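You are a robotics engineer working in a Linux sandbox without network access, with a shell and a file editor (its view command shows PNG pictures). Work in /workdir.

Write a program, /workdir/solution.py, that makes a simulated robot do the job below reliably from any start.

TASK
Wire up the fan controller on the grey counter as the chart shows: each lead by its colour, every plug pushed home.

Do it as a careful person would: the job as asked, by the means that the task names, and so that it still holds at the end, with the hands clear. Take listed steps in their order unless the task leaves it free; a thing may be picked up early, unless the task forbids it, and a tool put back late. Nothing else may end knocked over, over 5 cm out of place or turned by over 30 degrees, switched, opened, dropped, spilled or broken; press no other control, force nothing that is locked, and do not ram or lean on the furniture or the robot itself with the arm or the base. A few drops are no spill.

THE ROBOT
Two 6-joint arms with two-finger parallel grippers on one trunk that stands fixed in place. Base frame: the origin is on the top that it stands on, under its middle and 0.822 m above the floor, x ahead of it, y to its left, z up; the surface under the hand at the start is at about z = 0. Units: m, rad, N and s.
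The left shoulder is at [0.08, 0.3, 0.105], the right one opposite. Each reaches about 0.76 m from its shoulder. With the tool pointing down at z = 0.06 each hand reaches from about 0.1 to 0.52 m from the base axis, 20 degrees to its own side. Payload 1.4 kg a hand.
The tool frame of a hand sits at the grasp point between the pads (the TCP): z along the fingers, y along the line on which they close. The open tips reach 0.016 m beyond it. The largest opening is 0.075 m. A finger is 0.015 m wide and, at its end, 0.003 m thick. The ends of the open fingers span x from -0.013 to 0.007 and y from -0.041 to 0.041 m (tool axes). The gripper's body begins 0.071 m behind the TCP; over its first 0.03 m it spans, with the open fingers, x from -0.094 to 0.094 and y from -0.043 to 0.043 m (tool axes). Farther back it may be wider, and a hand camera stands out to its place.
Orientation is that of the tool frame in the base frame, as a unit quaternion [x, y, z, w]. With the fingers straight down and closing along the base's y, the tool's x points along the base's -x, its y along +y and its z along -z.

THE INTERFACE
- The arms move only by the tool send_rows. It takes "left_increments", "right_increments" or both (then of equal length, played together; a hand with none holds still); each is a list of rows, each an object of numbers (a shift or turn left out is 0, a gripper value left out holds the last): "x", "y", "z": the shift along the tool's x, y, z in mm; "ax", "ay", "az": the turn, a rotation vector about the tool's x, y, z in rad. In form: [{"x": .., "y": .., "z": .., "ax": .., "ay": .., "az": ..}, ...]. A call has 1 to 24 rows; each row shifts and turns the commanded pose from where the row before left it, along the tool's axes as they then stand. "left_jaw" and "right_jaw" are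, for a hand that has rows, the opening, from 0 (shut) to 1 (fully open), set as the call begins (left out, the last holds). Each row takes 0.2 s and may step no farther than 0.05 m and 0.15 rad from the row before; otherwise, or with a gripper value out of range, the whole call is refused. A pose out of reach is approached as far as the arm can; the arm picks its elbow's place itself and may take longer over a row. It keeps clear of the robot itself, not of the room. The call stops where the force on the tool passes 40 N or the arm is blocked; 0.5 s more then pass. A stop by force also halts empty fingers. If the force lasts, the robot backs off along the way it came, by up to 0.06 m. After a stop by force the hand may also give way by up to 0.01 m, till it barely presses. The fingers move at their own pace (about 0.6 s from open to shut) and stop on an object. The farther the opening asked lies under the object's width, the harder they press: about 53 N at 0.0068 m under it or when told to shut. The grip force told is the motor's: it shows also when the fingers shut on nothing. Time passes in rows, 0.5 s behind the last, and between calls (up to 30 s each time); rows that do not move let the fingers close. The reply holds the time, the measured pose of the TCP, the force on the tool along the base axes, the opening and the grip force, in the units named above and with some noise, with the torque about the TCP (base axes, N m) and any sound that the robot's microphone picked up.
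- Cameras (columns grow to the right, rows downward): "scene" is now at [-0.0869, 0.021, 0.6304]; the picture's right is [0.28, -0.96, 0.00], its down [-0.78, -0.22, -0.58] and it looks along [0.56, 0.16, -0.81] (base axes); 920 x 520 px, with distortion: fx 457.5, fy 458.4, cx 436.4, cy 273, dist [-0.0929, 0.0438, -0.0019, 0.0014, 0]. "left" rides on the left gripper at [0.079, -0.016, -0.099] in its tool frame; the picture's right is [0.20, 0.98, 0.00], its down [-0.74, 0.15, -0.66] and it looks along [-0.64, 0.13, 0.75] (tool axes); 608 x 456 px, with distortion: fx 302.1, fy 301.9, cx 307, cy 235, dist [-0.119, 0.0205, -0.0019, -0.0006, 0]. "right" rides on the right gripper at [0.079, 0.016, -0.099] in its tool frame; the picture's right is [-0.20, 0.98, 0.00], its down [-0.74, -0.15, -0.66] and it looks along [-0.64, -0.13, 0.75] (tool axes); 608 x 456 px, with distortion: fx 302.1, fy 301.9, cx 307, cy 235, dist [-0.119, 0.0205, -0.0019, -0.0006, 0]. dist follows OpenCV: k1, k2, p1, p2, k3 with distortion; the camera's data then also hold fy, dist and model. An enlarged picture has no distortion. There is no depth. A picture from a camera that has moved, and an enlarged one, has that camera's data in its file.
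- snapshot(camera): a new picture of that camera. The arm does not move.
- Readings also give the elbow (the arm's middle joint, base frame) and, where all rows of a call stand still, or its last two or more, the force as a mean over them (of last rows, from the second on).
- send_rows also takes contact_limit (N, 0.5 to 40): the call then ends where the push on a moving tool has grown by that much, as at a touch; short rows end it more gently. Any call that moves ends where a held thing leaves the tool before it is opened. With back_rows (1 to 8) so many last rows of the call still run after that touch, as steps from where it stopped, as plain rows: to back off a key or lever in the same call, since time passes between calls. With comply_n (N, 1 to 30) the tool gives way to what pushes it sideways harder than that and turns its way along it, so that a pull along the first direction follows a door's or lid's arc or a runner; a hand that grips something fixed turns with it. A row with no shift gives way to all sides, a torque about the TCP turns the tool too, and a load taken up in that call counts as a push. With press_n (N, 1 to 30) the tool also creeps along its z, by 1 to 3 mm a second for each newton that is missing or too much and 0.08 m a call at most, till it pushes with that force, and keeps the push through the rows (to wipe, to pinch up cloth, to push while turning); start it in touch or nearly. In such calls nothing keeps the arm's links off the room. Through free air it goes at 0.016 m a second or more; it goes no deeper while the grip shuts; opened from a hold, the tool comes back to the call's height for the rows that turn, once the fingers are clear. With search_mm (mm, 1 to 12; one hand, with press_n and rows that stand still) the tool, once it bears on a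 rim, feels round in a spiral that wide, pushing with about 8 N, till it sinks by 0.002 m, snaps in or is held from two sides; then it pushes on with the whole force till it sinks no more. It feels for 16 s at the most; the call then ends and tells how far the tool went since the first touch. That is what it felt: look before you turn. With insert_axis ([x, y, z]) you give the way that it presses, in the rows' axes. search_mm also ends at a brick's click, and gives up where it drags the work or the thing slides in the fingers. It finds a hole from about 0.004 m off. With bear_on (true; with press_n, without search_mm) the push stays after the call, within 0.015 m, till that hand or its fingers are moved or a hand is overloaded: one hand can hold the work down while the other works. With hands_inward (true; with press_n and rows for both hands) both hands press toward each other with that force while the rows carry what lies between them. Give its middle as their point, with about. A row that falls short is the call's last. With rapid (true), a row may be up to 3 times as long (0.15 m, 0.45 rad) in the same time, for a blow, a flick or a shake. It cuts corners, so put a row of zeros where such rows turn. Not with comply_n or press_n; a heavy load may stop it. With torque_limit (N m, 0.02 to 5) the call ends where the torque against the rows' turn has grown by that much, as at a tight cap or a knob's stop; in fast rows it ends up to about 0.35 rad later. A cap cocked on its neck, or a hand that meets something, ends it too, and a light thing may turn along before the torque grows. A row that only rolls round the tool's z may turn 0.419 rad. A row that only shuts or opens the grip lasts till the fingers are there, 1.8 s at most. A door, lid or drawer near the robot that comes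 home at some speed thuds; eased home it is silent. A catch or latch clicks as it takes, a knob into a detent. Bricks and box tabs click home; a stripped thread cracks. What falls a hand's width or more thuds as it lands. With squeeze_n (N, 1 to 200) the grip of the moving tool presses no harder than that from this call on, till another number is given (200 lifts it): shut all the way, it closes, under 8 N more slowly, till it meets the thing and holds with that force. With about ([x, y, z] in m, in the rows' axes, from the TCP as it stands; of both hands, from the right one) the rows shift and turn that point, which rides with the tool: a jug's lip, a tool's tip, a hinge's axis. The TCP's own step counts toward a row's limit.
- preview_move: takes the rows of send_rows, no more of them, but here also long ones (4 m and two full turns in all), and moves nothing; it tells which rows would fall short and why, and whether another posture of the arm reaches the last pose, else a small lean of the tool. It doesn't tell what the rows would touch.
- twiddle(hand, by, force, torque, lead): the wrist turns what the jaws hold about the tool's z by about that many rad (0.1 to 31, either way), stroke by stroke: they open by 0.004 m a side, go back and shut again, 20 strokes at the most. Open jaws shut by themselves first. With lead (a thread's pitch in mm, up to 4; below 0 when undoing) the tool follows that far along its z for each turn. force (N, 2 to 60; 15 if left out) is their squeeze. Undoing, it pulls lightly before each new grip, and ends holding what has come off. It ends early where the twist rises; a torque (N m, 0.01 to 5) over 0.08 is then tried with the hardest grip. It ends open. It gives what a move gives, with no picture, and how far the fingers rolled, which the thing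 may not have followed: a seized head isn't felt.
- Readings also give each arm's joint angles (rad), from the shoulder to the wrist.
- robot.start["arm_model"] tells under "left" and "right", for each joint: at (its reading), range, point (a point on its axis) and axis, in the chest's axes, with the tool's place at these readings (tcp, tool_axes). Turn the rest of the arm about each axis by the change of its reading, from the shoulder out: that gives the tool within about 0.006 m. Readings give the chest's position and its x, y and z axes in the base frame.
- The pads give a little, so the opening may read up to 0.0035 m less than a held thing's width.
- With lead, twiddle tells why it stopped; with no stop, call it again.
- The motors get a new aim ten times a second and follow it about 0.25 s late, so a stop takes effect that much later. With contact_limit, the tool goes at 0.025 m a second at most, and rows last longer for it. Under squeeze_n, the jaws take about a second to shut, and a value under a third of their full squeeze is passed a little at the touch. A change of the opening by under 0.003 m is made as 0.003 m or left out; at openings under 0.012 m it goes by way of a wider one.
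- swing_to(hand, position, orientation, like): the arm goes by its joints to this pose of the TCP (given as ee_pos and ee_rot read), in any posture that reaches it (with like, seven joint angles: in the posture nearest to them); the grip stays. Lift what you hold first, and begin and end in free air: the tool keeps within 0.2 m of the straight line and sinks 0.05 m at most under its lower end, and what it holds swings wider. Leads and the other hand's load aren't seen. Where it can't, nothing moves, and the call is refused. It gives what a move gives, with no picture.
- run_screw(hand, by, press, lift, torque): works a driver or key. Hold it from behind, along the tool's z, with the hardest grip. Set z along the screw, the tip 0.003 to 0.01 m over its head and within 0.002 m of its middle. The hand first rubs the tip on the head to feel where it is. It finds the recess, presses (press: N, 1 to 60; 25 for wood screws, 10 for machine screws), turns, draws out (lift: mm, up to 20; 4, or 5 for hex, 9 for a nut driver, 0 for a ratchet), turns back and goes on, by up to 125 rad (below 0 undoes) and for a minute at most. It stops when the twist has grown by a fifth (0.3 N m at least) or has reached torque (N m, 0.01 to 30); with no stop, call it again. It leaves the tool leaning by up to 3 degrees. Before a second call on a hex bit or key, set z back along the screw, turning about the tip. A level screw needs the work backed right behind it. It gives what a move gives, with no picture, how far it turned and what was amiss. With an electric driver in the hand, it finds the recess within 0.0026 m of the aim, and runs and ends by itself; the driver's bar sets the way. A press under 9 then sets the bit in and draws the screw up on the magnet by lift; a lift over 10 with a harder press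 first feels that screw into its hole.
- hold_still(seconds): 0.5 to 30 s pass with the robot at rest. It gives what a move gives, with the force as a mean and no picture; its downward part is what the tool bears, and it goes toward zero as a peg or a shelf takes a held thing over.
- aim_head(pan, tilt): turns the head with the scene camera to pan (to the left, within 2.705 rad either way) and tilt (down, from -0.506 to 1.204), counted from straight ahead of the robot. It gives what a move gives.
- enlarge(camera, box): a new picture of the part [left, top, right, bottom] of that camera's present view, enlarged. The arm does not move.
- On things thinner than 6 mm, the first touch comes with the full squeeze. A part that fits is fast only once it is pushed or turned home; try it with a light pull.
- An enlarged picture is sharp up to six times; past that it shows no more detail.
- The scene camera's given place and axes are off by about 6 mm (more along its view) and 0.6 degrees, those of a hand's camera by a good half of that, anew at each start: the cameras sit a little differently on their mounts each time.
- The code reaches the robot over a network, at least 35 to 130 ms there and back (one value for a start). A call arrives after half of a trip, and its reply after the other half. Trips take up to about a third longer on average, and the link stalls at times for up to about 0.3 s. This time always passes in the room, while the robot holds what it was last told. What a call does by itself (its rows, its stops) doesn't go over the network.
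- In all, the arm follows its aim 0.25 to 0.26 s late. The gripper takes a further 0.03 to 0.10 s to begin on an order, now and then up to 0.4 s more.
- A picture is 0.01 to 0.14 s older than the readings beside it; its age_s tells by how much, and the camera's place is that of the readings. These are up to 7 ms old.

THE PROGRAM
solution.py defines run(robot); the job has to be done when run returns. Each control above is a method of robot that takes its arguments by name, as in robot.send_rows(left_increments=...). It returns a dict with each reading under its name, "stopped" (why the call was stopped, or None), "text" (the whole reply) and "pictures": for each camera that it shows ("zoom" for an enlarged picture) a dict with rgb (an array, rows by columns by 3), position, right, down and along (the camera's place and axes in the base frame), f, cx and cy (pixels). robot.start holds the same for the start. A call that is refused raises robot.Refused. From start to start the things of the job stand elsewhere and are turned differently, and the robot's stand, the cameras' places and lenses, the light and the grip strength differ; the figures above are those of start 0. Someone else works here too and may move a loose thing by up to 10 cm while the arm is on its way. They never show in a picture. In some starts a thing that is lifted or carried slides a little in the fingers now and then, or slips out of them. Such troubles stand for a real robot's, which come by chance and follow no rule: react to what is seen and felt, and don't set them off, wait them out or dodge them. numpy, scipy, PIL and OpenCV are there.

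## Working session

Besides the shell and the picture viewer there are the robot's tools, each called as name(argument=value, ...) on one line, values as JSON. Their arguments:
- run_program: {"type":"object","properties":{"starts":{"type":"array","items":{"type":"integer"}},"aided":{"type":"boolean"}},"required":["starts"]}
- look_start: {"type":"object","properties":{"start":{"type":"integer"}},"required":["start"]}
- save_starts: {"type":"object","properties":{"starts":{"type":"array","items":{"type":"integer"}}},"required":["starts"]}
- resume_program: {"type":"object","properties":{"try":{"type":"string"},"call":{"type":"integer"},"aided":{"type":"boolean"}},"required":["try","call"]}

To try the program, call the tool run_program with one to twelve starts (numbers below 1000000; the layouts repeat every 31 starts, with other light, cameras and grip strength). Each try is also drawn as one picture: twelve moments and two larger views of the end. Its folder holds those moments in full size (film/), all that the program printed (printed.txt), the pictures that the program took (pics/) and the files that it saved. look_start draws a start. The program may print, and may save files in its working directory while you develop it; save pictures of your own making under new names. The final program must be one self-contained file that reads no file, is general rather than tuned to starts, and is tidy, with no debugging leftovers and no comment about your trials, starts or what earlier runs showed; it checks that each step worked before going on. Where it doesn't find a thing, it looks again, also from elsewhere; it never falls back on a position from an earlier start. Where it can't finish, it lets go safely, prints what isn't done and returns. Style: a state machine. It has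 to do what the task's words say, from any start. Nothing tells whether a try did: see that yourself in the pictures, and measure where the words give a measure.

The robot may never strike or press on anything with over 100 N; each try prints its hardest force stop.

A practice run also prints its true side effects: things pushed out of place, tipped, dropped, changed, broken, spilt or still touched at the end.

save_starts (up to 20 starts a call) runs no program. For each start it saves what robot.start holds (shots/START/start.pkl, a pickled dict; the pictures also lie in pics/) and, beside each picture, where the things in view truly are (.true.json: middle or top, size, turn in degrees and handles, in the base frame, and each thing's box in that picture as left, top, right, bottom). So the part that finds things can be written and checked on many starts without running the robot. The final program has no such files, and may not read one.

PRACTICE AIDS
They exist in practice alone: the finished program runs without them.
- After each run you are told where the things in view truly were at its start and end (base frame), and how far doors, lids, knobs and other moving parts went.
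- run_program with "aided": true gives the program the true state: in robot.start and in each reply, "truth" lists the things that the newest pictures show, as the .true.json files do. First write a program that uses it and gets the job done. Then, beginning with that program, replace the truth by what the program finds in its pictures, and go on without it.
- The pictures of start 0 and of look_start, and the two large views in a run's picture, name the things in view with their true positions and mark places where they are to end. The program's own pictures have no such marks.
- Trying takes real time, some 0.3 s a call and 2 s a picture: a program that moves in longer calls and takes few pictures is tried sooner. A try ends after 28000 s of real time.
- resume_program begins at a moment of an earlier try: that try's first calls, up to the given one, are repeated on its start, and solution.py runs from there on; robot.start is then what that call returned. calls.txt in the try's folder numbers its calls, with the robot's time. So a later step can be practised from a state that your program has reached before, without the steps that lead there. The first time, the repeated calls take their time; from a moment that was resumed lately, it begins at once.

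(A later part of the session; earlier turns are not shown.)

```bash
cd /workdir; cat dev/parts/50_job.py
```

```text
# --------------------------------------------------------------------------- the job

class Held:
    """A plug in the fingers (tool frame)."""

    def __init__(self, colour, pose, score):
        self.pose, self.score, self.reach, self.angle = pose, score, pose[0], pose[3]
        (self.front,), (self.axis,) = held_pose(pose[None])
        self.length = self.reach + PIN_LENGTH[colour]
        self.tip = self.front + PIN_LENGTH[colour] * self.axis

    def standoff(self, lean):
        """How far the pinch is from a wall that the plug leans on: by its tip, its front or its side."""
        return max(along * np.sin(lean) + radius
                   for along, radius in ((self.length, 0.0018), (self.reach, CORNER_RADIUS), (0.014, CORNER_RADIUS)))


@dataclass
class Plan:
    """How a plug is to be taken, and where to lay it down if it cannot go straight to its socket."""
    cost: float
    plug: Plug
    grip: Grip
    rest: Plug = None


class Job:
    """The state machine: each state is a method that returns the next one."""

    def __init__(self, robot):
        self.robot = robot
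        self.arms = {hand: Arm(robot, hand) for hand in SIDE}
        self.counter = Counter(robot)
        self.attempts = dict.fromkeys(PIN_LENGTH, 0)
        self.colour = self.socket = self.other_end = None
        self.plan = self.arm = self.held = self.ring = self.ring_radius = self.level = self.stroke = None
        self.seating, self.failures = {}, []
        self.turnings = self.approaches = self.jams = 0

    def run(self):
        state = self.prepare
        while state:
            try:
                state = state()
            except (Setback, self.robot.Refused) as trouble:
                print(f"{self.colour} lead, {self.socket}: {trouble}")
                state = self.recover

    # ---- moving about

    def travel(self, place, axes, **options):
        """Takes the working arm to a pose, clear of everything that stands on the way."""
        arm = self.arm
        way = self.counter.route(arm.hand, arm.posture, arm.solve(place, axes))
        if not arm.follow(way[1:] if arm.parked else way, **options):
            raise Setback("the arm was stopped on its way")

    def park(self, arm):
        """Takes an arm out of the scene camera's sight."""
        if not arm.parked:
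            arm.parked = arm.follow([at_height(arm.hand, arm.posture, max(arm.place[2], 0.24)), PARK[arm.hand]], step=0.045)

    def use(self, arm):
        """Makes this the working arm, with the other one out of its way."""
        for other in self.arms.values():
            if other is not arm:
                self.park(other)
        self.arm = arm

    # ---- planning

    def awkwardness(self, plug, grip):
        """What it costs to work at a plug with this grip; infinite where the hand cannot get there."""
        place, axes = plug.grasp(grip)
        for shift in (-0.05 * axes[:, 2], 0.04 * UP, 0):
            if (joints := inverse(grip.hand, place + shift, axes, 0.07)) is None:
                return np.inf
        room = self.counter.clearance(place + 0.002 * UP, axes)
        if room < -0.008:
            return np.inf
        folded = ramp(joints[2], 2.45, 2.65)
        return 70 * max(0.004 - room, 0) + 2.4 * abs(grip.roll) + 0.8 * folded + self.counter.intrusion(place, axes)

    def insertions(self, hand, tilts, margin):
        """Cost, heading and tilt of the ways for this arm to work at the present socket, the best first."""
        socket, options = self.counter.socket(self.socket), []
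        home = bearing(shoulder(hand) - socket)
        for turn, tilt in product(np.linspace(-0.8, 0.8, 9), tilts):
            axes = tool_axes(home + turn, -tilt)
            place = socket + REACH * UP - axes @ PINCH
            room = min(self.counter.clearance(place + 0.01 * UP, axes), 0.02)
            if room > margin / 2 and inverse(hand, place + 0.02 * UP - margin * direction(home), axes, 0.1) is not None:
                intrusion = self.counter.intrusion(place, axes, self.socket)
                options.append((0.01 * abs(turn) + 0.06 * tilt + 0.06 * intrusion - room, home + turn, tilt))
        return sorted(options)

    def least_angle(self, hand):
        """The least angle between fingers and plug with which this arm can work at the present socket."""
        return min(tilt for _, _, tilt in self.insertions(hand, INSERT_TILTS, 0.012))

    def wall(self, hand, angle):
        """The best case wall for turning a plug held at that angle: a point of its edge, the way in and the tool's tilt."""
        counter, options = self.counter, []
        socket = counter.socket(self.socket)
        tilts = np.linspace(np.clip(angle - GREATEST_LEAN, INSERT_TILTS[1], STEEPEST_TILT), STEEPEST_TILT, 4)
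        if angle > STEEPEST_TILT + GREATEST_LEAN + 0.15:
            return None
        for (edge, normal), tilt, skew in product(counter.walls(), np.unique(tilts), (0, 0.3, -0.3)):
            inward = direction(bearing(normal) + skew)
            axes = tool_axes(bearing(inward), -tilt)
            start, end = (edge + 0.012 * UP + along * inward - axes @ PINCH for along in (-0.04, 0))
            tether = norm(edge - counter.socket(self.other_end)) if self.other_end in counter.seated else 0
            if tether > TETHER or any(inverse(hand, place, axes, 0.08) is None for place in (start, start + 0.035 * UP, end)):
                continue
            room = min(counter.clearance(place + 0.01 * UP, axes, 0.012) for place in (start, end))
            if room > 0.004:
                detour = norm(edge - self.arms[hand].place) + 2 * norm(edge - socket)
                risk = (2 * abs(skew) + 0.3 * ramp(tether, TETHER - 0.07, TETHER) + ramp(room, 0.011, 0.004)
                        + counter.intrusion(end, axes) + 0.5 * counter.intrusion(end, axes, self.socket))
                options.append((detour + risk + 0.5 * tilt, edge, inward, tilt))
        return min(options, key=lambda option: option[0])[1:] if options else None

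    def seating_grips(self):
        """The cost of each hand and angle of grip from which a plug can be brought into the present socket."""
        grips, socket = {}, self.counter.socket(self.socket)
        for hand in SIDE:
            if ways := self.insertions(hand, INSERT_TILTS, 0.012):
                crossing = ramp(self.counter.arch_distance(np.linspace(socket, shoulder(hand), 30)).min(), 0.045, 0.035)
                grips |= {(hand, angle): 5 * ways[0][0] + crossing + 0.3 * angle
                          for angle in PICK_ANGLES if self.wall(hand, angle)}
        least = min(grips.values(), default=0)
        return {grip: 0.2 + cost - least for grip, cost in grips.items() if cost < least + 0.35}

    def spots(self):
        """Places on the open counter that the present lead can reach, and a measure of the clutter there."""
        counter = self.counter
        grid = lattice(np.arange(0.10, 0.50, 0.025), np.arange(-0.35, 0.58, 0.025), [0.006])
        blocks = np.vstack([CASES, TABS, BACKDROP])
        free = (block_distance(counter.to_panel(grid), blocks) > 0.035) & (block_distance(grid, ROBOT_FEET) > 0.04)
        free &= counter.in_sight(grid)
        if self.other_end in counter.seated:
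            free &= norm(grid - counter.socket(self.other_end), axis=1) < TETHER - 0.08
        return grid[free], counter.clutter([colour for colour in PIN_LENGTH if colour != self.colour])

    def resting_poses(self, plug):
        """Cost and pose of the ways for a plug to lie, the cheapest first, and how far its cable will turn it back."""
        spots, clutter = self.spots()
        trailing = spots - plug.centre + 0.07 * direction(plug.heading)
        haul = norm(spots - plug.centre, axis=1) + 0.2 * ramp(norm(trailing, axis=1), 0.07, 0)
        options = []
        for heading in np.radians(np.arange(0, 360, 15)):
            axis, strains = direction(heading), wrap(bearing(trailing.T) - heading)
            crowding = np.max([ramp(clutter(spots + along * axis), 0.02, 0.008)
                               for along in (0.02, 0, -0.02, -0.04)], axis=0)
            costs = haul + 0.08 * abs(strains) + 0.03 * abs(wrap(heading - plug.heading)) + 0.15 * crowding
            options += [(cost, Plug(spot, axis), 0.6 * strain) for cost, spot, strain in zip(costs, spots, strains)]
        return sorted(options, key=lambda option: option[0])

    def ready(self, plug):
        """Whether a hand can easily take a plug that lies like this and seat it."""
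        return any(self.awkwardness(plug, Grip(hand, np.pi / 2 - angle)) < 0.05 for hand, angle in list(self.seating)[::-1])

    def lay_plan(self, plug, grip, poses):
        """The cheapest way to lay a plug, held in this grip, where it can be taken for seating; None if there is none."""
        for share in (1, 0):
            for cost, rest, spring in poses:
                turns = np.linspace(min(share * spring, 0) - 0.3, max(share * spring, 0) + 0.3, 4)
                if self.awkwardness(rest, replace(grip, roll=0)) < 0.05 and all(
                        self.ready(Plug(rest.centre, direction(rest.heading + turn))) for turn in turns):
                    return Plan(1.1 - 0.3 * share + cost, plug, grip, rest)
        return None

    def plans(self, plug):
        """Ways to get this plug into a hand that can seat it; what has failed at this place costs more."""
        def effort(grip):
            return self.awkwardness(plug, grip) + sum(
                0.15 + 0.25 * (grip.hand == other.hand and grip.flipped == other.flipped) + 0.3 * (grip == other)
                for centre, other in self.failures if norm(centre - plug.centre) < 0.015)

        found = [Plan(cost + effort(grip := Grip(hand, tilt, roll)), plug, grip)
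                 for (hand, angle), cost in self.seating.items() for roll in PICK_ROLLS
                 if abs(tilt := np.pi / 2 - plug.dip - angle) < 0.6]
        if all(plan.cost > 0.9 for plan in found):
            poses = self.resting_poses(plug)
            for hand, flipped in product(SIDE, (False, True)):
                grip = min((Grip(hand, tilt, roll, flipped) for tilt in np.radians([0, 15, -15, 30, -30])
                            for roll in PICK_ROLLS), key=effort)
                if effort(grip) < np.inf and (plan := self.lay_plan(plug, grip, poses)):
                    found.append(replace(plan, cost=plan.cost + effort(grip)))
        return [plan for plan in found if plan.cost < np.inf]

    def lookout(self, point):
        """The arm and posture whose camera looks at this point from near and along the rows, high over the leads."""
        options = []
        for arm, turn, tilt, back, aside in product(self.arms.values(), np.linspace(-1.8, 1.8, 9), np.linspace(-0.6, 0.9, 5),
                                                    np.arange(-0.1, 0.4, 0.05), np.linspace(-0.12, 0.12, 5)):
            place = point + [-back, aside, LOOKOUT_HEIGHT]
            axes = tool_axes(bearing(shoulder(arm.hand) - place) + turn, tilt)
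            if (joints := inverse(arm.hand, place, axes, 0.05)) is not None:
                sight = point - place - axes @ arm.lens.origin
                off_middle = norm(arm.lens.axes @ axes.T @ unit(sight) - [0, -0.15, 1])
                crowding = ramp(self.counter.clearance(place, axes), 0.04, 0.02) + ramp(joints[2], 2.3, 2.6)
                options.append((norm(sight[:2]) + abs(sight[0]) + max(off_middle, 0.2) + crowding, arm, joints))
        return min(options, key=lambda option: option[0])[1:]

    def failed_at(self, plug):
        """How often a plug was tried for at this place."""
        return sum(norm(centre - plug.centre) < 0.015 for centre, _ in self.failures)

    def choose(self, plugs):
        """Decides which of these plugs to take, and how; the state that takes it, or None."""
        plans = [plan for plug in plugs for plan in self.plans(plug)]
        if not plans:
            return None
        self.plan = min(plans, key=lambda plan: plan.cost - 6 * min(plan.plug.score, 0.8))
        self.use(self.arms[self.plan.grip.hand])
        self.held, self.turnings = None, 0
        return self.pick

    # ---- looking with the hand camera

    def sight_plug(self, expected, width, *ranges):
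        """The loose plug that is expected; it is sought within these ranges of place, heading and depth in turn."""
        view = self.arm.look_at(expected.centre, width)
        mask, found = view.colour_map(self.colour, self.arm.grey, True), []
        for reach, turn, depth in ranges:
            found.append(Plug(*fit_loose_plug(view, mask, self.colour, expected.centre, expected.axis, reach, turn, depth)))
            if found[-1].score > 0.82:
                break
        return max(found, key=lambda plug: plug.score)

    def sight_held(self, usual, doubt, width=180):
        """Fits the plug in the fingers in a close picture, which it returns."""
        arm = self.arm
        if not arm.holds_plug():
            raise Setback("the plug has left the fingers")
        view = arm.look(held_pose(usual[None] - [0.004, 0, 0, 0, 0, 0])[0][0], width)
        mask = view.colour_map(self.colour, arm.grey, True)
        fit = fit_held_plug(view, mask, self.colour, usual, doubt)
        if fit[1] < (self.held.score - 0.12 if self.held else 0.8):
            other = fit_held_plug(view, mask, self.colour, usual, DOUBT_SLIPPED)
            fit = other if other[1] > fit[1] + 0.1 else fit
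        self.held = Held(self.colour, *fit)
        if self.held.score < 0.5:
            raise Setback("the plug is not properly in the fingers")
        return view

    def sight_socket(self, doubt, width=180):
        """Fits the held plug and the socket's ring in one picture; the ring's face also tells the true vertical."""
        view = self.sight_held(self.held.pose, DOUBT_FIRM, width)
        arm, held = self.arm, self.held
        hidden = np.zeros(view.rgb.shape[:2], np.uint8)
        corners = np.hstack(ridge_points(view, held.front[None], held.axis[None], held.pose[5:], (0, BODY)))[0]
        cv2.fillConvexPoly(hidden, cv2.convexHull(corners.astype(np.int32)), 1)
        ring, up, score = fit_ring(arm.in_base(view, self.axes), self.ring, self.ring_radius, doubt,
                                   cv2.dilate(hidden, np.ones((7, 7))) > 0)
        if score < 0.3:
            raise Setback("the socket is not seen under the plug")
        righting = turn_between(up, UP)
        self.ring, self.level = arm.place + righting @ (ring - arm.place), righting @ self.level

    def gauge_ring(self):
        """Corrects the ring's distance from the camera while the pin's tip rests on it."""
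        scale = np.clip(1 + self.depth / (self.camera - self.ring)[2], 0.95, 1.05)
        self.ring, self.ring_radius = self.camera + scale * (self.ring - self.camera), scale * self.ring_radius

    @property
    def axes(self):
        """The tool's true axes."""
        return self.level @ self.arm.axes

    @property
    def camera(self):
        return self.arm.place + self.axes @ self.arm.lens.origin

    @property
    def to_hole(self):
        """The way from the pin's tip to the middle of the socket's face."""
        return self.ring - self.arm.place - self.axes @ self.held.tip

    @property
    def depth(self):
        return self.to_hole[2]

    @property
    def miss(self):
        return norm(self.to_hole[:2])

    @property
    def sunk(self):
        """How deep the pin looks to be in the hole and how far beside it, whatever their distances from the camera."""
        axis, sight = self.axes @ self.held.axis, self.ring - self.camera
        along, _, aside = np.linalg.solve(np.column_stack([axis, sight, unit(np.cross(axis, sight))]), self.to_hole)
        return -along, abs(aside)

    @property
    def way_in(self):
        """Straight down; after a jam a little to and fro in the one direction that the camera judges less well."""
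        return unit(0.07 * (0, 0, 1, -1)[self.jams % 4] * direction(bearing(self.axes[:, 0])) - UP)

    @property
    def lean(self):
        """How far the pin points from its way in."""
        return norm(self.axes @ self.held.axis - self.way_in)

    # ---- states

    def prepare(self):
        for arm in self.arms.values():
            arm.calibrate()
            self.park(arm)
        for pan, tilt in ((0.28, 0.98), (0.2, 0.9), (0.36, 1.04)):
            self.counter.aim(pan, tilt)
            if self.counter.find_devices():
                return self.survey
        print("Not done: the controller and its devices were not found.")
        return None

    def survey(self):
        """Sees which plugs are in their sockets, chooses the next empty one and finds a plug for it."""
        counter = self.counter
        for arm in self.arms.values():
            self.park(arm)
        counter.photograph()
        for name in [name for name in counter.seated if not counter.still_seated(name)]:
            print(f"The plug in {name} has come out.")
            del counter.seated[name]
        empty = [(colour, socket, other) for colour, *ends in WIRING for socket, other in (ends, ends[::-1])
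                 if socket not in counter.seated and self.attempts[colour] < 20]
        if not empty:
            return self.finish
        self.colour, self.socket, self.other_end = min(empty, key=lambda entry: self.attempts[entry[0]] // 14)
        self.attempts[self.colour] += 1
        self.seating = self.seating_grips()
        plugs = counter.loose_plugs(self.colour, counter.view, counter.colour_map(self.colour), counter.grey)
        return self.choose([plug for plug in plugs if self.failed_at(plug) < 4]) or self.search

    def search(self):
        """Looks for the plug with the hand cameras, from above and behind the cases."""
        counter = self.counter
        stations = counter.to_base([(0.11, 0.17, 0), (0.11, 0, 0), (0.11, -0.24, 0), (-0.1, 0.22, 0), (-0.1, -0.15, 0)])
        for station in sorted(stations, key=lambda station: norm(station - counter.socket(self.socket))):
            arm, posture = self.lookout(station)
            self.use(arm)
            if not arm.follow([at_height(arm.hand, arm.posture, LOOKOUT_HEIGHT + 0.02), posture]):
                raise Setback("the arm was stopped on its way")
            view = arm.look_round()
            grey = arm.grey * np.median(view.rgb) / arm.grey.mean()
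            if state := self.choose(counter.loose_plugs(self.colour, view, view.colour_map(self.colour, grey), grey)):
                return state
        self.attempts[self.colour] += 3
        raise Setback("no plug is seen where a hand can take it")

    def pick(self):
        """Comes down over the plug in steps, looking each time, and takes it near its rear end."""
        arm, planned, grip = self.arm, self.plan.plug, self.plan.grip
        plug = Plug(arm.own_place(planned.centre), planned.axis)
        place, axes = plug.grasp(grip)
        self.travel(place - 0.05 * axes[:, 2], axes, opening=PICK_OPENING)
        plug = self.sight_plug(plug, 400, (0.024, 0.6, 0.005), (0.06, np.pi, 0.01))
        if plug.score > 0.63 and plug.axis @ planned.axis < 0.95 and planned.score < 1:
            if state := self.choose([Plug(plug.centre + planned.centre - arm.own_place(planned.centre), plug.axis)]):
                return state
        self.failures.append((planned.centre, grip))
        for height in (0.022, 0.012):
            if plug.score < 0.63:
                raise Setback("the plug is not where it was")
            place, axes = plug.grasp(grip)
            above = arm.told[0] + (place - arm.place) * [1, 1, 0], axes @ arm.axes.T @ arm.told[1]
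            if not arm.play([above, (above[0] + (place[2] + height - arm.place[2]) * UP, above[1])], 0.012):
                raise Setback("the hand cannot get to the plug")
            if height > 0.02:
                plug = self.sight_plug(plug, 220, (0.012, 0.3, 0.004), (0.025, 0.6, 0.01))
        for _ in range(3):
            arm.shift(place - arm.place - 0.003 * UP, step=0.004, rest=1)
            seen = self.sight_plug(plug, 200, (0.01, 0.3, 0.002), (0.016, 0.5, 0.006))
            plug = seen if seen.score > 0.6 else plug
            place, axes = plug.grasp(grip)
            error = place - arm.place
            down = error[2] > -0.004 - 0.012 * abs(grip.roll)
            if down and abs(error @ plug.axis) < 0.003 and norm(error[:2]) < 0.005 and abs(axes[:, 1] @ arm.axes[:, 0]) < 0.2:
                break
            if not down:
                arm.grip(2 * PICK_OPENING)  # wipes aside what lies under a finger
            arm.shift(0.014 * UP)
            arm.shift((place - arm.place) * [1, 1, 0], about(2, wrap(bearing(axes[:, 1]) - bearing(arm.axes[:, 1]))),
                      opening=PICK_OPENING, rest=1)
        arm.grip(0, squeeze_n=FIRM_GRIP)
        if not arm.holds_plug():
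            raise Setback("the fingers missed the plug")
        if norm(offset := plug.centre - planned.centre) < 0.03:
            arm.offsets.append((planned.centre, offset))
        arm.shift(0.04 * UP, step=0.01)
        if self.plan.rest:
            return self.lay_down
        self.sight_held(np.array([REACH - 0.001, -0.004, 0, np.pi / 2 - grip.tilt - plug.dip, 0, 0]), DOUBT_TAKEN)
        return self.stand

    def lay_down(self):
        """Puts the plug where a hand can take it for seating."""
        arm, plan = self.arm, self.plan
        place, axes = plan.rest.grasp(replace(plan.grip, roll=0))
        place = arm.own_place(place)
        self.travel(place + 0.04 * UP, axes)
        hanging = max((axes @ (PINCH - self.held.tip))[2] - 0.003, 0) if self.held else 0
        arm.shift(place + (0.002 + hanging) * UP - arm.place, step=0.008, rest=1)
        arm.grip(PICK_OPENING)
        arm.shift(0.05 * UP, step=0.01)
        return self.survey

    def stand(self):
        """Leads the plug against a case's wall in a light grip, which swings it upright in the fingers."""
        arm, held = self.arm, self.held
        if not (0.011 < held.reach < 0.029 and abs(held.pose[1] + 0.003) < 0.010):
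            raise Setback("the plug sits badly in the fingers")
        least = self.least_angle(arm.hand)
        if held.angle < min(least + 0.35, STEEPEST_TILT + 0.1):
            return self.carry
        self.turnings += 1
        wall = self.wall(arm.hand, held.angle)
        if self.turnings > 4 or not wall:
            raise Setback("the plug cannot be stood up in the fingers")
        edge, inward, tilt = wall
        angle, axes = max(least + 0.12, tilt - 0.35), tool_axes(bearing(inward), -tilt)
        place = arm.own_place(edge) + 0.011 * UP - axes @ PINCH - (held.standoff(held.angle - tilt) + 0.016) * inward
        self.travel(place + 0.035 * UP, axes)
        arm.shift(-0.035 * UP, rest=1)
        for _ in range(5):
            before = arm.place
            arm.shift(0.008 * inward, step=0.004, rest=1)
            if (arm.place - before) @ inward < 0.004:
                break
        goal = (arm.place + arm.axes @ PINCH) @ inward + held.standoff(held.angle - tilt) - held.standoff(angle - tilt) + 0.002
        arm.grip(0, squeeze_n=LIGHT_GRIP)
        for rise in (0.003, 0, 0, 0, 0):
            missing = goal - (arm.place + arm.axes @ PINCH) @ inward
            if missing < 0.0008:
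                break
            arm.shift(min(missing, 0.016) * inward + rise * UP, step=0.003, rest=2)
        arm.grip(0, squeeze_n=FIRM_GRIP)
        clear = arm.place - 0.008 * inward
        arm.play([(clear, axes), (clear + 0.035 * UP, axes)], 0.01)
        self.sight_held(held.pose + [0.002, -0.002, 0, angle + 0.14 - held.angle, 0, 0], DOUBT_TAKEN)
        return self.stand

    def carry(self):
        """Brings the plug over its socket."""
        arm, socket = self.arm, self.counter.socket(self.socket)
        self.ring, self.ring_radius, self.level = arm.own_place(socket), RING_RADIUS, np.eye(3)
        self.approaches = self.jams = 0
        ways = self.insertions(arm.hand, [self.held.angle], 0)
        if not ways:
            raise Setback("the socket is out of reach with this grip")
        axes = tool_axes(ways[0][1], -self.held.angle)
        self.travel(self.ring + 0.03 * UP - axes @ self.held.tip, axes)
        arm.settle(-0.012 * UP)
        self.sight_socket(RING_SOUGHT, 330)
        self.sight_held(self.held.pose, DOUBT_TAKEN / 2)
        arm.offsets.append((socket, self.ring - socket))
        return self.aim

    def aim(self):
        """Brings the pin's tip over the hole and sets the plug straight; corrections shrink where the arm overshoots."""
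        arm, gain, last = self.arm, 1.0, np.zeros(3)
        self.approaches += 1
        if self.approaches > 10:
            raise Setback("the plug does not go in")
        for count in range(8):
            straight = self.lean < 0.025 + 0.004 * count
            if count and straight and self.miss < 0.0007 + 0.0001 * count and -0.007 < self.depth < -0.001:
                break
            turn = np.eye(3) if straight else turn_between(self.axes @ self.held.axis, self.way_in)
            error = self.to_hole + 0.004 * UP
            if error @ last < -0.3 * (last @ last):
                gain = max(0.6 * gain, 0.4)
            swing = (np.eye(3) - turn) @ self.axes @ self.held.tip
            arm.settle(gain * error + swing, turn)
            self.sight_socket(RING_KNOWN if count or self.approaches > 1 else RING_NEARED)
            last = error
        return self.enter

    def enter(self):
        """Lowers the pin into the hole; one that rests on the rim looks sunk too, but sinks no deeper under a push."""
        stroke = self.stroke = Stroke(self.arm, self.held.tip, -self.depth)
        stroke.advance(5, TOUCH_FORCE)
        self.sight_socket(RING_KNOWN)
        before, aside = self.sunk
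        if before > -0.001 and aside < 0.0013:
            stroke.advance(4, max(ENTRY_FORCE, stroke.force + 3))
            self.sight_socket(RING_KNOWN)
            sunk, aside = self.sunk
            if aside < 0.0015 and sunk > np.clip(before + 0.001, 0.002, 0.005):
                return self.push
        if stroke.touched and self.lean < 0.1:
            self.gauge_ring()
        return self.withdraw

    def push(self):
        """Pushes the plug home: till it has snapped in and stands firm, with its body down on the ring."""
        stroke, length = self.stroke, PIN_LENGTH[self.colour]
        for _ in range(5):
            firm = stroke.advance(3, GREATEST_FORCE)
            self.sight_socket(RING_KNOWN)
            sunk, aside = self.sunk
            if firm and aside < 0.002 and sunk > length - (0.002 if stroke.snapped else 0.0008):
                self.counter.seated[self.socket] = self.colour
                return self.release
            if firm or self.lean > 0.14:
                break
        self.jams += 1
        return self.withdraw

    def withdraw(self):
        """Lifts the pin off the socket; after a jam, high enough for a fresh look at the whole plug."""
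        arm, stroke = self.arm, self.stroke
        jammed = self.sunk[0] > 0.004 or self.lean > 0.1
        for rise in (0.014, 0.024) if jammed else (0.001, 0.008, 0.014):
            arm.play([(stroke.start + rise * UP, stroke.axes)], 0.003, rest=2)
            self.sight_socket(RING_KNOWN, 260 if jammed else 180)
            if self.depth < -0.002:
                break
        if jammed:
            self.sight_held(self.held.pose, DOUBT_TAKEN)
        if self.held.angle < INSERT_TILTS[0] - 0.15:
            raise Setback("the plug has folded in the fingers")
        return self.aim if self.held.angle < STEEPEST_TILT + 0.12 else self.stand

    def release(self):
        arm = self.arm
        self.stroke.ease()
        arm.grip(PICK_OPENING)
        arm.shift(-0.08 * arm.axes[:, 2], step=0.01, contact_limit=5)
        return self.survey

    def recover(self):
        """Lifts the hand clear; a plug that it still holds goes back on the open counter."""
        arm, plan = self.arm, self.plan
        if not arm or arm.parked:
            return self.survey
        if arm.holds_plug() and not plan.rest:
            arm.grip(0, squeeze_n=FIRM_GRIP)
            arm.shift(0.04 * UP, step=0.005)
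            here = Plug(arm.place * [1, 1, 0], direction(bearing(arm.axes[:, 0])))
            self.plan = self.lay_plan(here, Grip(arm.hand, 0.55), self.resting_poses(here))
            if self.plan:
                return self.lay_down
        arm.grip(PICK_OPENING, squeeze_n=FIRM_GRIP)
        arm.shift(0.04 * UP, step=0.01)
        return self.survey

    def finish(self):
        for arm in self.arms.values():
            self.park(arm)
        missing = [socket for socket in SOCKETS if socket not in self.counter.seated]
        print("Not done: no plug is home in " + ", ".join(missing) if missing else "All twelve plugs are home.")
        return None


def run(robot):
    Job(robot).run()
```

```bash
cd /workdir; cat dev/parts/20_vision.py
```

```text
# --------------------------------------------------------------------------- pictures

class View:
    """A picture with its pinhole camera."""

    def __init__(self, rgb, origin, axes, focal, centre):
        self.rgb, self.origin, self.axes = rgb, np.array(origin, float), np.array(axes, float)
        self.focal, self.centre = float(focal), np.array(centre, float)

    @classmethod
    def of(cls, picture):
        return cls(np.asarray(picture["rgb"], np.float32), picture["position"],
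                   [picture["right"], picture["down"], picture["along"]],
                   picture["f"], (picture["cx"], picture["cy"]))

    def project(self, points):
        local = (np.asarray(points, float) - self.origin) @ self.axes.T
        return self.centre + self.focal * local[..., :2] / np.maximum(local[..., 2:], 1e-3)

    def ray(self, pixels):
        flat = (np.asarray(pixels, float) - self.centre) / self.focal
        return unit(flat @ self.axes[:2] + self.axes[2])

    def at_height(self, pixels, height):
        ray = self.ray(pixels)
        return self.origin + ray * (height - self.origin[2]) / np.minimum(ray[..., 2:], -1e-3)

    def scale(self, point):
        """Pixels to a metre at this point."""
        return self.focal / max((point - self.origin) @ self.axes[2], 0.02)

    def shows(self, points, border=0):
        pixels = self.project(points)
        return np.all((pixels > border) & (pixels < np.array(self.rgb.shape[1::-1]) - border), axis=-1)

    def around(self, point, half):
        """The part of the picture within half pixels of a point."""
        left, top = corner = np.maximum(self.project(point).astype(int) - half, 0)
        return View(self.rgb[top:top + 2 * half, left:left + 2 * half], self.origin, self.axes, self.focal,
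                    self.centre - corner)

    def colour_map(self, colour, grey, shaded=False):
        """How much each pixel looks like that lead (0 to 1); grey is the counter's colour in this camera.

        Where white may be shaded, every grey counts as 1 and what is brighter than its surroundings as 2.
        """
        rgb = np.minimum(cv2.GaussianBlur(self.rgb, (0, 0), 0.7) / grey, 255 / grey.max()).astype(np.float32)
        hue, saturation, value = cv2.split(cv2.cvtColor(rgb, cv2.COLOR_RGB2HSV))
        if colour == "white":
            if shaded:
                return (ramp(value, 0.15, 0.3) * ramp(saturation, 0.45, 0.3)
                        * (1 + ramp(value / np.median(value), 1.15, 1.45)))
            return ramp(rgb.mean(axis=2), 1.14, 1.36) * ramp(saturation, 0.30, 0.20)
        low, high = HUES[colour]
        hue = (hue + 60) % 360 - 60
        return (ramp(hue, low - 3, low + 2) * ramp(hue, high + 3, high - 2)
                * ramp(saturation * np.maximum(value, 1), 0.2, 0.4) * ramp(value, 0.2, 0.4))

    def edge_map(self, floor=0.035):
        """Edge tensors (xx, xy, yy) that reach 1 on any clear edge, faint or strong."""
        image = cv2.GaussianBlur(np.sqrt(self.rgb + 10), (0, 0), 1.2)
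        dx, dy = (cv2.Sobel(image, cv2.CV_32F, i, 1 - i, scale=0.125) for i in (1, 0))
        tensor = np.dstack([(a * b).mean(axis=2) for a, b in ((dx, dx), (dx, dy), (dy, dy))])
        strongest = cv2.dilate(tensor[..., 0] + tensor[..., 2], np.ones((7, 7), np.uint8))
        return tensor / (strongest + floor ** 2)[..., None]


def stitch(views):
    """One view from several overlapping enlargements of the same camera, brought to the first one's exposure."""
    focal = views[0].focal
    low = np.min([-view.centre / view.focal for view in views], axis=0)
    high = np.max([(np.array(view.rgb.shape[1::-1]) - view.centre) / view.focal for view in views], axis=0)
    width, height = ((high - low) * focal).astype(int)
    rgb = np.zeros((height, width, 3), np.float32)
    for view in views:
        scale = focal / view.focal
        placing = np.column_stack([scale * np.eye(2), -low * focal - scale * view.centre])
        part = cv2.warpAffine(view.rgb + 1, placing, (width, height), borderValue=(np.nan,) * 3)
        inside = np.isfinite(part[..., 0])
        shared = inside & (rgb[..., 0] > 0)
        rgb[inside] = part[inside] * (np.median(rgb[shared] / part[shared], axis=0) if shared.any() else 1)
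    return View(rgb, views[0].origin, views[0].axes, focal, -low * focal)


def sample(image, pixels):
    """The image's values at any array of pixels."""
    count = pixels.size // 2
    rows = np.zeros((-(-count // 1024), 1024, 2), np.float32)
    rows.reshape(-1, 2)[:count] = pixels.reshape(-1, 2)
    values = cv2.remap(image, rows, None, cv2.INTER_LINEAR).reshape(-1, *image.shape[2:])
    return values[:count].reshape(pixels.shape[:-1] + image.shape[2:])


def widen(edges, sigma):
    """An edge map whose edges are felt from farther off; crowded ones count no more than one."""
    tensor = cv2.GaussianBlur(edges, (0, 0), sigma) * np.float32(np.hypot(1, sigma / 1.2))
    return tensor / np.maximum(tensor[..., :1] + tensor[..., 2:], 1)


def edge_support(edges, starts, ends, count):
    """Mean edge strength along image segments, counting only edges that run along them."""
    steps = (np.arange(count)[:, None] + 0.5) / count
    tensor = sample(edges, starts[..., None, :] + (ends - starts)[..., None, :] * steps).mean(axis=-2)
    dx, dy = np.moveaxis(unit(ends - starts), -1, 0)
    return tensor[..., 0] * dy * dy - 2 * tensor[..., 1] * dx * dy + tensor[..., 2] * dx * dx


def climb(score, start, spread, rounds=10, count=160):
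    """Cross-entropy search for the parameters with the highest score."""
    random = np.random.default_rng(1)
    best = mean = np.array(start, float)
    spread = np.array(spread, float)
    shape, top = np.eye(len(mean)), -np.inf
    for _ in range(rounds):
        steps = random.standard_normal((count, len(mean))) @ np.linalg.cholesky(shape).T
        trials = np.vstack([best, mean, mean + steps * spread])
        scores = score(trials)
        order = np.argsort(-scores)[:count // 7]
        best, top = trials[order[0]], scores[order[0]]
        offsets = (trials[order] - mean) / spread
        shape = 0.25 * shape + 0.75 * offsets.T @ offsets / len(order) + 1e-10 * np.eye(len(mean))
        mean = trials[order].mean(axis=0)
    return best, top


# --------------------------------------------------------------------------- plugs in pictures

def facing_frame(view, centres, axes):
    """Unit vectors across a plug: one sideways in the picture, one toward the camera."""
    side = unit(np.cross(axes, view.origin - centres))
    return side, np.cross(side, axes)


def outline_score(view, mask, centres, axes, gap):
    """How well plug bodies (axes point to the pin) fill a colour map, with gap metres of play."""
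    side, toward = facing_frame(view, centres, axes)
    slant = np.sum(axes * unit(view.origin - centres), axis=1)[:, None]
    stretch = 1 / np.sqrt(np.maximum(1 - slant ** 2, 0.15))
    along, cap = np.linspace(-1, 1, 6) * (BODY / 2 - 0.002), np.array([-0.7, 0, 0.7])

    def colour(lengthwise, across, depth=0.0):
        lengthwise, across, depth = (np.broadcast_to(part, np.broadcast(lengthwise, across, depth, slant).shape)
                                     for part in (lengthwise, across, depth))
        points = (centres[:, None] + lengthwise[..., None] * axes[:, None]
                  + across[..., None] * side[:, None] + depth[..., None] * toward[:, None])
        return sample(mask, view.project(points)).mean(axis=1)

    def end(sign, shift):
        bulge = -sign * np.sign(slant) * np.sqrt(1 - cap ** 2) * RADIUS
        return sign * (BODY / 2 + shift * stretch), cap * RADIUS, bulge

    flanks = [colour(along, sign * (RADIUS - gap)) - colour(along, sign * (RADIUS + gap)) for sign in (1, -1)]
    front = colour(*end(1, -gap)) - colour(*end(1, gap))
    shoulders = colour(*end(-1, -gap)) - sum(colour(-BODY / 2 - (gap + 0.002) * stretch, sign * (RADIUS + 0.0003))
                                             for sign in (1, -1)) / 2
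    tail = colour(-BODY / 2 - np.array([0.004, 0.008, 0.012, 0.016]), 0.0)
    nose = colour(BODY / 2 + RADIUS * abs(slant) * stretch + np.array([0.004, 0.008]), 0.0)
    return (1.5 * sum(flanks) + 1.5 * front + shoulders + 1.5 * tail + colour(along, 0.0) - 0.7 * nose) / 8


def find_plugs(view, mask, resting_place, depth_doubt=0.002):
    """All plug-shaped parts of a colour map, best first, as (score, centre, axis).

    resting_place(pixel) tells where a plug seen at that pixel would lie.
    """
    thickness = cv2.distanceTransform((mask > 0.4).astype(np.uint8), cv2.DIST_L2, 5)
    smooth = cv2.GaussianBlur(thickness, (0, 0), 1.5)
    rows, columns = np.nonzero((smooth >= cv2.dilate(smooth, np.ones((5, 5), np.uint8))) & (thickness > 2))
    seeds = []
    for index in np.argsort(-thickness[rows, columns]):
        place = resting_place(np.array([columns[index], rows[index]]))
        if place is None or not 0.0031 < thickness[rows[index], columns[index]] / view.scale(place) < 0.011:
            continue
        if len(seeds) < 40 and all(norm(place - other) > 0.009 for other in seeds):
            seeds.append(place)
    heading, rise, shift = (grid.ravel() for grid in np.meshgrid(
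        np.radians(np.arange(0, 360, 10)), [0, -0.6, -1.1], np.linspace(-0.009, 0.009, 7)))
    found = []
    for seed in seeds:
        axes = direction(heading, rise)
        centres = seed + shift[:, None] * axes
        scores = outline_score(view, mask, centres, axes, 0.002) + 0.05 * rise
        best = scores.argmax()
        if scores[best] < 0.45:
            continue
        basis = np.vstack([view.axes[:2], unit(seed - view.origin)])

        def score(trials, gap):
            return (outline_score(view, mask, centres[best] + trials[:, :3] @ basis, direction(*trials[:, 3:].T), gap)
                    - 0.01 * (trials[:, 2] / depth_doubt) ** 2 - 0.08 * abs(trials[:, 4]))

        pose = [0, 0, 0, heading[best], rise[best]]
        pose, _ = climb(lambda t: score(t, 0.0014), pose, [0.002, 0.002, depth_doubt, 0.12, 0.2], 6, 100)
        value = score(pose[None], 0.0018)[0]
        pose, _ = climb(lambda t: score(t, 0.0007), pose, [0.0007, 0.0007, depth_doubt / 2, 0.04, 0.1], 6, 100)
        found.append((value, centres[best] + pose[:3] @ basis, direction(*pose[3:])))
    found.sort(key=lambda plug: -plug[0])
    distinct = []
    for plug in found:
        if all(norm(view.project(plug[1]) - view.project(other[1])) > 0.0095 * view.scale(plug[1])
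               for other in distinct):
            distinct.append(plug)
    return distinct


def fit_hand_camera(views):
    """Where a hand camera truly sits (tool frame), from the edges of the open fingers; also the fit's score."""
    edges = sum(view.edge_map() for view in views) / len(views)
    lines = np.concatenate([FINGER_EDGES, FINGER_EDGES * [1, -1, 1]])

    def score(shifts, edges):
        ends = views[0].project(lines - shifts[:, None, None, :])
        return edge_support(edges, ends[:, :, 0], ends[:, :, 1], 12).mean(axis=1)

    grid = lattice(*[np.linspace(-0.012, 0.012, 21)] * 3)
    fits = [climb(lambda shifts: score(shifts, edges), shift, [0.0007] * 3, 6, 80)
            for shift in grid[np.argsort(-score(grid, widen(edges, 3)))[:8]]]
    shift, value = max(fits, key=lambda fit: fit[1])
    return views[0].origin + shift, value


def ridge_points(view, fronts, axes, rolls, behind):
    """The picture's points of a plug's four nearest ridges, at these distances behind its front."""
    side, toward = facing_frame(view, fronts, axes)
    turns = (wrap(6 * rolls[:, None]) / 6 + np.arange(4) * np.pi / 3)[..., None]
    corners = fronts[:, None] + CORNER_RADIUS * (np.cos(turns) * side[:, None] + np.sin(turns) * toward[:, None])
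    return [view.project(corners - length * axes[:, None]) for length in behind]


def line_support(edges, corners, count):
    """Mean edge strength along lines through corners."""
    return np.average(edge_support(edges, corners[:, :-1], corners[:, 1:], count), axis=1,
                      weights=norm(np.diff(corners, axis=1), axis=-1) + 1e-6)


def plug_edges(view, edges, colour, fronts, axes, rolls, bare):
    """How well a plug's sides (so far as they are bare), ridges, ends, pin and boot lie on edges, and none on its faces."""
    front, near, farther, middle, back = ridge_points(view, fronts, axes, rolls, (0, 0.002, 0.0035, bare * BODY, BODY))
    sideways = facing_frame(view, fronts, axes)[0][:, None] * [[1], [-1]]
    root, tip, heel, tail = (view.project((fronts + along * axes)[:, None] + radius * sideways) for along, radius in (
        (0.3 * PIN_LENGTH[colour], PIN_RADIUS[colour]), (PIN_LENGTH[colour] - 0.002, PIN_RADIUS[colour]), *BOOT))

    def lengthwise(starts, ends):
        return edge_support(edges, starts, ends, 10).mean(axis=1)

    def crosswise(corners):
        return line_support(edges, corners, 6)

    return (2 * lengthwise(front[:, ::3], middle[:, ::3]) + 1.5 * lengthwise(front[:, 1:3], back[:, 1:3])
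            + lengthwise(root, tip) + 2.5 * crosswise(front) + bare * (1.8 * crosswise(back) + lengthwise(heel, tail))
            - 1.2 * np.maximum(crosswise(near), crosswise(farther))) / (7 + 2.8 * bare)


def plug_ends(view, edges, colour, fronts, axes, rolls):
    """How well the pin's tapered tip and the body's chamfered rear lie on edges; they tell the foreshortening."""
    side, toward = (vectors[:, None] for vectors in facing_frame(view, fronts, axes))
    slant = np.sum(axes * unit(fronts - view.origin), axis=1)[:, None]

    def circle(along, radius, turns):
        offsets = along[..., None] * axes[:, None] + radius[..., None] * (
            np.cos(turns)[..., None] * side + np.sin(turns)[..., None] * toward)
        return view.project(fronts[:, None] + offsets)

    outward, length, radius = np.radians(np.linspace(15, 165, 7)), PIN_LENGTH[colour], PIN_RADIUS[colour]
    sideways, forward = np.cos(outward), np.sin(outward)
    on_end = TAPER * np.sqrt(1 - slant ** 2) * forward > (1 - TIP_SHARE) * radius * np.hypot(sideways, forward * slant)
    tip = circle(length - TAPER * ~on_end, radius * np.where(on_end, TIP_SHARE, 1), np.arctan2(forward * slant, sideways))
    turns = np.radians(np.linspace(55, 125, 7))
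    hexagon = CORNER_RADIUS * np.cos(np.pi / 6) / np.cos((turns - rolls[:, None]) % (np.pi / 3) - np.pi / 6)
    rear = [circle(np.array(-BODY - cut), hexagon - cut, turns) for cut in (0, CHAMFER)]
    return 0.4 * line_support(edges, tip, 3) + 0.3 * sum(line_support(edges, line, 3) for line in rear)


def plug_likeness(view, edges, mask, colour, fronts, axes, rolls, bare, gap=0.0012):
    """How well a plug fits a close picture: its edges, its colour, and how sharply that ends at its sides and front."""
    side, toward = facing_frame(view, fronts, axes)
    slant = np.sign(np.sum(axes * (view.origin - fronts), axis=1))[:, None]
    along, across = np.tile([0.15, 0.45, 0.75], 2) * bare * BODY, np.repeat([1, -1], 3)
    cap = np.array([-0.8, -0.55, 0.55, 0.8])

    def tint(lengthwise, sideways, depth):
        points = (fronts[:, None] + lengthwise[:, None] * axes[:, None]
                  + sideways[:, None] * side[:, None] + depth[..., None] * toward[:, None])
        return sample(mask, view.project(points)).mean(axis=1)

    bulge = -slant * np.sqrt(1 - cap ** 2) * RADIUS
    sides = tint(-along, across * (RADIUS - gap), 0 * along) - tint(-along, across * (RADIUS + gap), 0 * along)
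    front = tint(0 * cap - gap, cap * RADIUS, bulge) - tint(0 * cap + gap, cap * RADIUS, bulge)
    face = tint(-np.array([gap, gap, *along[:3]]), np.array([-0.2, 0.2, 0, 0, 0]) * RADIUS, np.full(5, RADIUS))
    shape = plug_edges(view, edges, colour, fronts, axes, rolls, bare)
    return shape + 0.4 * np.clip((sides + front) / 2, shape, 1) + 0.4 * np.minimum(face - 1, 0)


def fit_loose_plug(view, mask, colour, centre, axis, reach, turn, depth_doubt):
    """Centre, axis and score of the plug that lies within reach of centre and within a turn of axis."""
    edges, sight = view.edge_map(), unit(centre - view.origin)
    coarse, wide = (widen(edges, size * view.scale(centre)) for size in (0.001, 0.0005))

    def pose(trials):
        return centre + trials[:, :3] @ [[1, 0, 0], [0, 1, 0], sight], direction(*trials[:, 3:5].T)

    def likeness(trials, edges):
        centres, axes = pose(trials)
        return plug_likeness(view, edges, mask, colour, centres + BODY / 2 * axes, axes, trials[:, 5], 1)

    def score(trials, edges):
        return (likeness(trials, edges) - 0.02 * (trials[:, 2] / depth_doubt) ** 2 - 0.15 * abs(trials[:, 4])
                - 2 * norm(trials[:, :2], axis=1))

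    span = np.arange(-reach, reach, 0.0017)
    grid = lattice(span, span, [0], bearing(axis) + np.arange(-turn, turn + 0.01, 0.15), [0, -0.6], [0.25])
    grid = grid[(norm(grid[:, :2], axis=1) < reach) & (sample(mask, view.project(pose(grid)[0])) > 0.3)]
    if not len(grid):
        return centre, axis, 0
    by_edges, by_outline = np.hstack([(score(part, coarse), outline_score(view, mask, *pose(part), 0.002))
                                      for part in np.array_split(grid, 1 + len(grid) // 4000)])
    fits = []
    for weight in (1, 0) * 4:
        trial = grid[(by_edges + weight * by_outline).argmax()]
        by_edges[norm((grid - trial) * [1, 1, 0, 0.01, 0.006, 0], axis=1) < 0.004] = -9
        trial, _ = climb(lambda t: score(t, wide), trial, [0.001, 0.001, depth_doubt, 0.07, 0.2, 0.3], 8, 120)
        fits.append(climb(lambda t: score(t, edges), trial, [0.0003, 0.0003, depth_doubt / 3, 0.015, 0.07, 0.08], 8, 120))
        if fits[-1][1] > 0.85:
            break
    trial = max(fits, key=lambda fit: fit[1])[0][None]
    return *(part[0] for part in pose(trial)), likeness(trial, edges)[0]


def held_pose(trials):
    """Front face centre and axis (tool frame) of a plug in the fingers, from reach, offset, side, angle and slew."""
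    reach, offset, side, angle, slew = trials.T[:5]
    axes = unit(np.stack([np.sin(angle), slew, np.cos(angle)], axis=-1))
    across = np.stack([np.cos(angle), 0 * angle, -np.sin(angle)], axis=-1)
    return PINCH + reach[:, None] * axes + offset[:, None] * across + side[:, None] * [0, 1, 0], axes


def foreshortened(view, pose, turns):
    """Poses of a held plug that are turned toward or away from the camera, with its front edge the same in the picture."""
    front, axis = held_pose(pose[None])
    toward = facing_frame(view, front, axis)[1]
    cos, sin = np.cos(turns)[:, None], np.sin(turns)[:, None]
    axes = cos * axis + sin * toward
    x, y, z = (front + RADIUS * (toward - cos * toward + sin * axis) - PINCH).T
    angle, flat = np.arctan2(axes[:, 0], axes[:, 2]), norm(axes[:, ::2], axis=1)
    reach = (x * np.sin(angle) + z * np.cos(angle)) / flat
    return np.column_stack([reach, x * np.cos(angle) - z * np.sin(angle), y - reach * axes[:, 1], angle,
                            axes[:, 1] / flat, np.full(len(turns), pose[5])])


def fit_held_plug(view, mask, colour, usual, doubt):
    """Pose parameters of the plug in the fingers (view in the tool frame), and the fit's score."""
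    edges = view.edge_map()
    wide = widen(edges, 3)

    def likeness(trials, edges):
        return plug_likeness(view, edges, mask, colour, *held_pose(trials), trials[:, 5], 0.4)

    def score(trials, edges):
        return (likeness(trials, edges) + 0.4 * plug_ends(view, edges, colour, *held_pose(trials), trials[:, 5])
                - 0.02 * (((trials - usual)[:, :5] / doubt) ** 2).sum(axis=1))

    def polish(pose):
        return climb(lambda t: score(t, edges), pose, [0.0003, 0.0005, 0.0002, 0.02, 0.008, 0.04], 10)

    def refine(pose):
        return polish(climb(lambda t: score(t, wide), pose, [0.0012, 0.0015, 0.0006, min(doubt[3], 0.1), 0.02, 0.15], 8)[0])

    fits = [refine(usual)]
    if fits[0][1] < 0.85:
        trials = usual + np.random.default_rng(1).standard_normal((8000, 6)) * [*doubt * [1.3, 0.7, 0.7, 1, 0.7], 1]
        fits += [refine(trial) for trial in trials[np.argsort(-score(trials, widen(edges, 5)))[:2]]]
    trials = foreshortened(view, max(fits, key=lambda fit: fit[1])[0], np.radians(np.arange(-20, 20, 0.5)))
    scores = score(trials, edges)
    peaks = np.flatnonzero((scores >= np.roll(scores, 1)) & (scores >= np.roll(scores, -1)))
    fits += [polish(trials[peak]) for peak in peaks[np.argsort(-scores[peaks])[:3]]]
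    pose = max(fits, key=lambda fit: fit[1])[0]
    return pose, likeness(pose[None], edges)[0]


# --------------------------------------------------------------------------- sockets in pictures

def ring_points(centres, leans, radius, count=48):
    turns = np.linspace(0, 2 * np.pi, count, endpoint=False)
    flat = np.stack([np.cos(turns), np.sin(turns)], axis=-1) * radius
    return centres[:, None] + np.concatenate([np.broadcast_to(flat, (len(centres), count, 2)),
                                              -(leans @ flat.T)[..., None]], axis=-1)


def fit_ring(view, guess, radius, doubt, hidden):
    """Centre and upward normal of the socket's ring near guess, and the share of its rim that was seen.

    doubt tells how far off the guess may be across the view, along it and in lean; hidden marks the held plug's pixels.
    """
    edges = view.edge_map(0.02) * ~hidden[..., None]
    blue = np.log(cv2.GaussianBlur(view.rgb[..., 2], (0, 0), 1.5) + 20)
    basis = np.vstack([view.axes[:2], unit(guess - view.origin)])
    reach, depth, lean = doubt

    def score(trials, edges, gap):
        centres, leans = guess + trials[:, :3] @ basis, trials[:, 3:]
        rim, inner, outer = (view.project(ring_points(centres, leans, radius + shift)) for shift in (0, -gap, gap))
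        tangent = unit(np.roll(rim, -1, axis=1) - np.roll(rim, 1, axis=1))
        brighter = ramp(sample(blue, inner) - sample(blue, outer), 0, 0.05)
        seen = (edge_support(edges, rim - tangent, rim + tangent, 1) * (0.3 + 0.7 * brighter)).mean(axis=1)
        return seen - 0.02 * ((trials[:, 2:] / [depth, lean, lean]) ** 2).sum(axis=1)

    span = np.arange(-reach, reach, 0.0007)
    grid = lattice(span, span, [-depth, 0, depth] if depth > 0.01 else [0], [0], [0])
    wide = widen(edges, 0.0006 * view.scale(guess))
    scores = np.concatenate([score(part, wide, 0.0015) for part in np.array_split(grid, 1 + len(grid) // 8000)])
    spread, fits = np.array([0.0005, 0.0005, depth / 2, lean / 2, lean / 2]), []
    for _ in range(3):
        pose = grid[scores.argmax()]
        scores[norm(grid[:, :2] - pose[:2], axis=1) < 0.004] = -1
        pose, _ = climb(lambda t: score(t, wide, 0.0012), pose, spread, 6, 120)
        fits.append(climb(lambda t: score(t, edges, 0.0008), pose, 0.4 * spread, 10, 120))
        if fits[-1][1] > 0.6:
            break
    pose, value = max(fits, key=lambda fit: fit[1])
    return guess + pose[:3] @ basis, unit(np.array([*pose[3:], 1])), value


def fit_panel(view):
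    """Place of the controller's middle socket, the turn of the panel and the fit's score, from the scene picture."""
    step = 0.001
    xs, ys = np.arange(0.15, 0.72, step), np.arange(-0.45, 0.70, step)
    plane = np.stack(np.broadcast_arrays(xs[:, None], ys, TOP), axis=-1)
    top_view = sample(view.rgb.min(axis=2), view.project(plane))
    radius = np.hypot(*np.mgrid[-13:14, -13:14]) * step
    ring = (ramp(radius, RING_RADIUS + 0.0007, RING_RADIUS - 0.0007) * ramp(radius, 0.001, 0.004)).astype(np.float32)
    likeness = np.maximum(np.pad(cv2.matchTemplate(top_view, ring, cv2.TM_CCOEFF_NORMED), 13), 0) ** 2
    layout = np.array(list(SOCKETS.values()))

    def score(trials, image):
        cos, sin = trials[:, 3:] * np.cos(trials[:, 2:3]), trials[:, 3:] * np.sin(trials[:, 2:3])
        x = trials[:, :1] + cos * layout[:, 0] - sin * layout[:, 1]
        y = trials[:, 1:2] + sin * layout[:, 0] + cos * layout[:, 1]
        return sample(image, np.stack([y - ys[0], x - xs[0]], axis=-1) / step).mean(axis=1)

    grid = lattice(np.arange(0.18, 0.48, 0.004), np.arange(-0.05, 0.40, 0.004), np.linspace(-0.2, 0.2, 21), [1])
    wide = cv2.GaussianBlur(cv2.dilate(likeness, np.ones((5, 5), np.uint8)), (0, 0), 2)
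    scores = np.concatenate([score(part, wide) for part in np.array_split(grid, 10)])
    pose, _ = climb(lambda trials: score(trials, wide), grid[scores.argmax()], [0.002, 0.002, 0.01, 0.01], 6)
    pose, value = climb(lambda trials: score(trials, likeness), pose, [0.001, 0.001, 0.004, 0.004], 8)
    return pose[:2], pose[2], value
```

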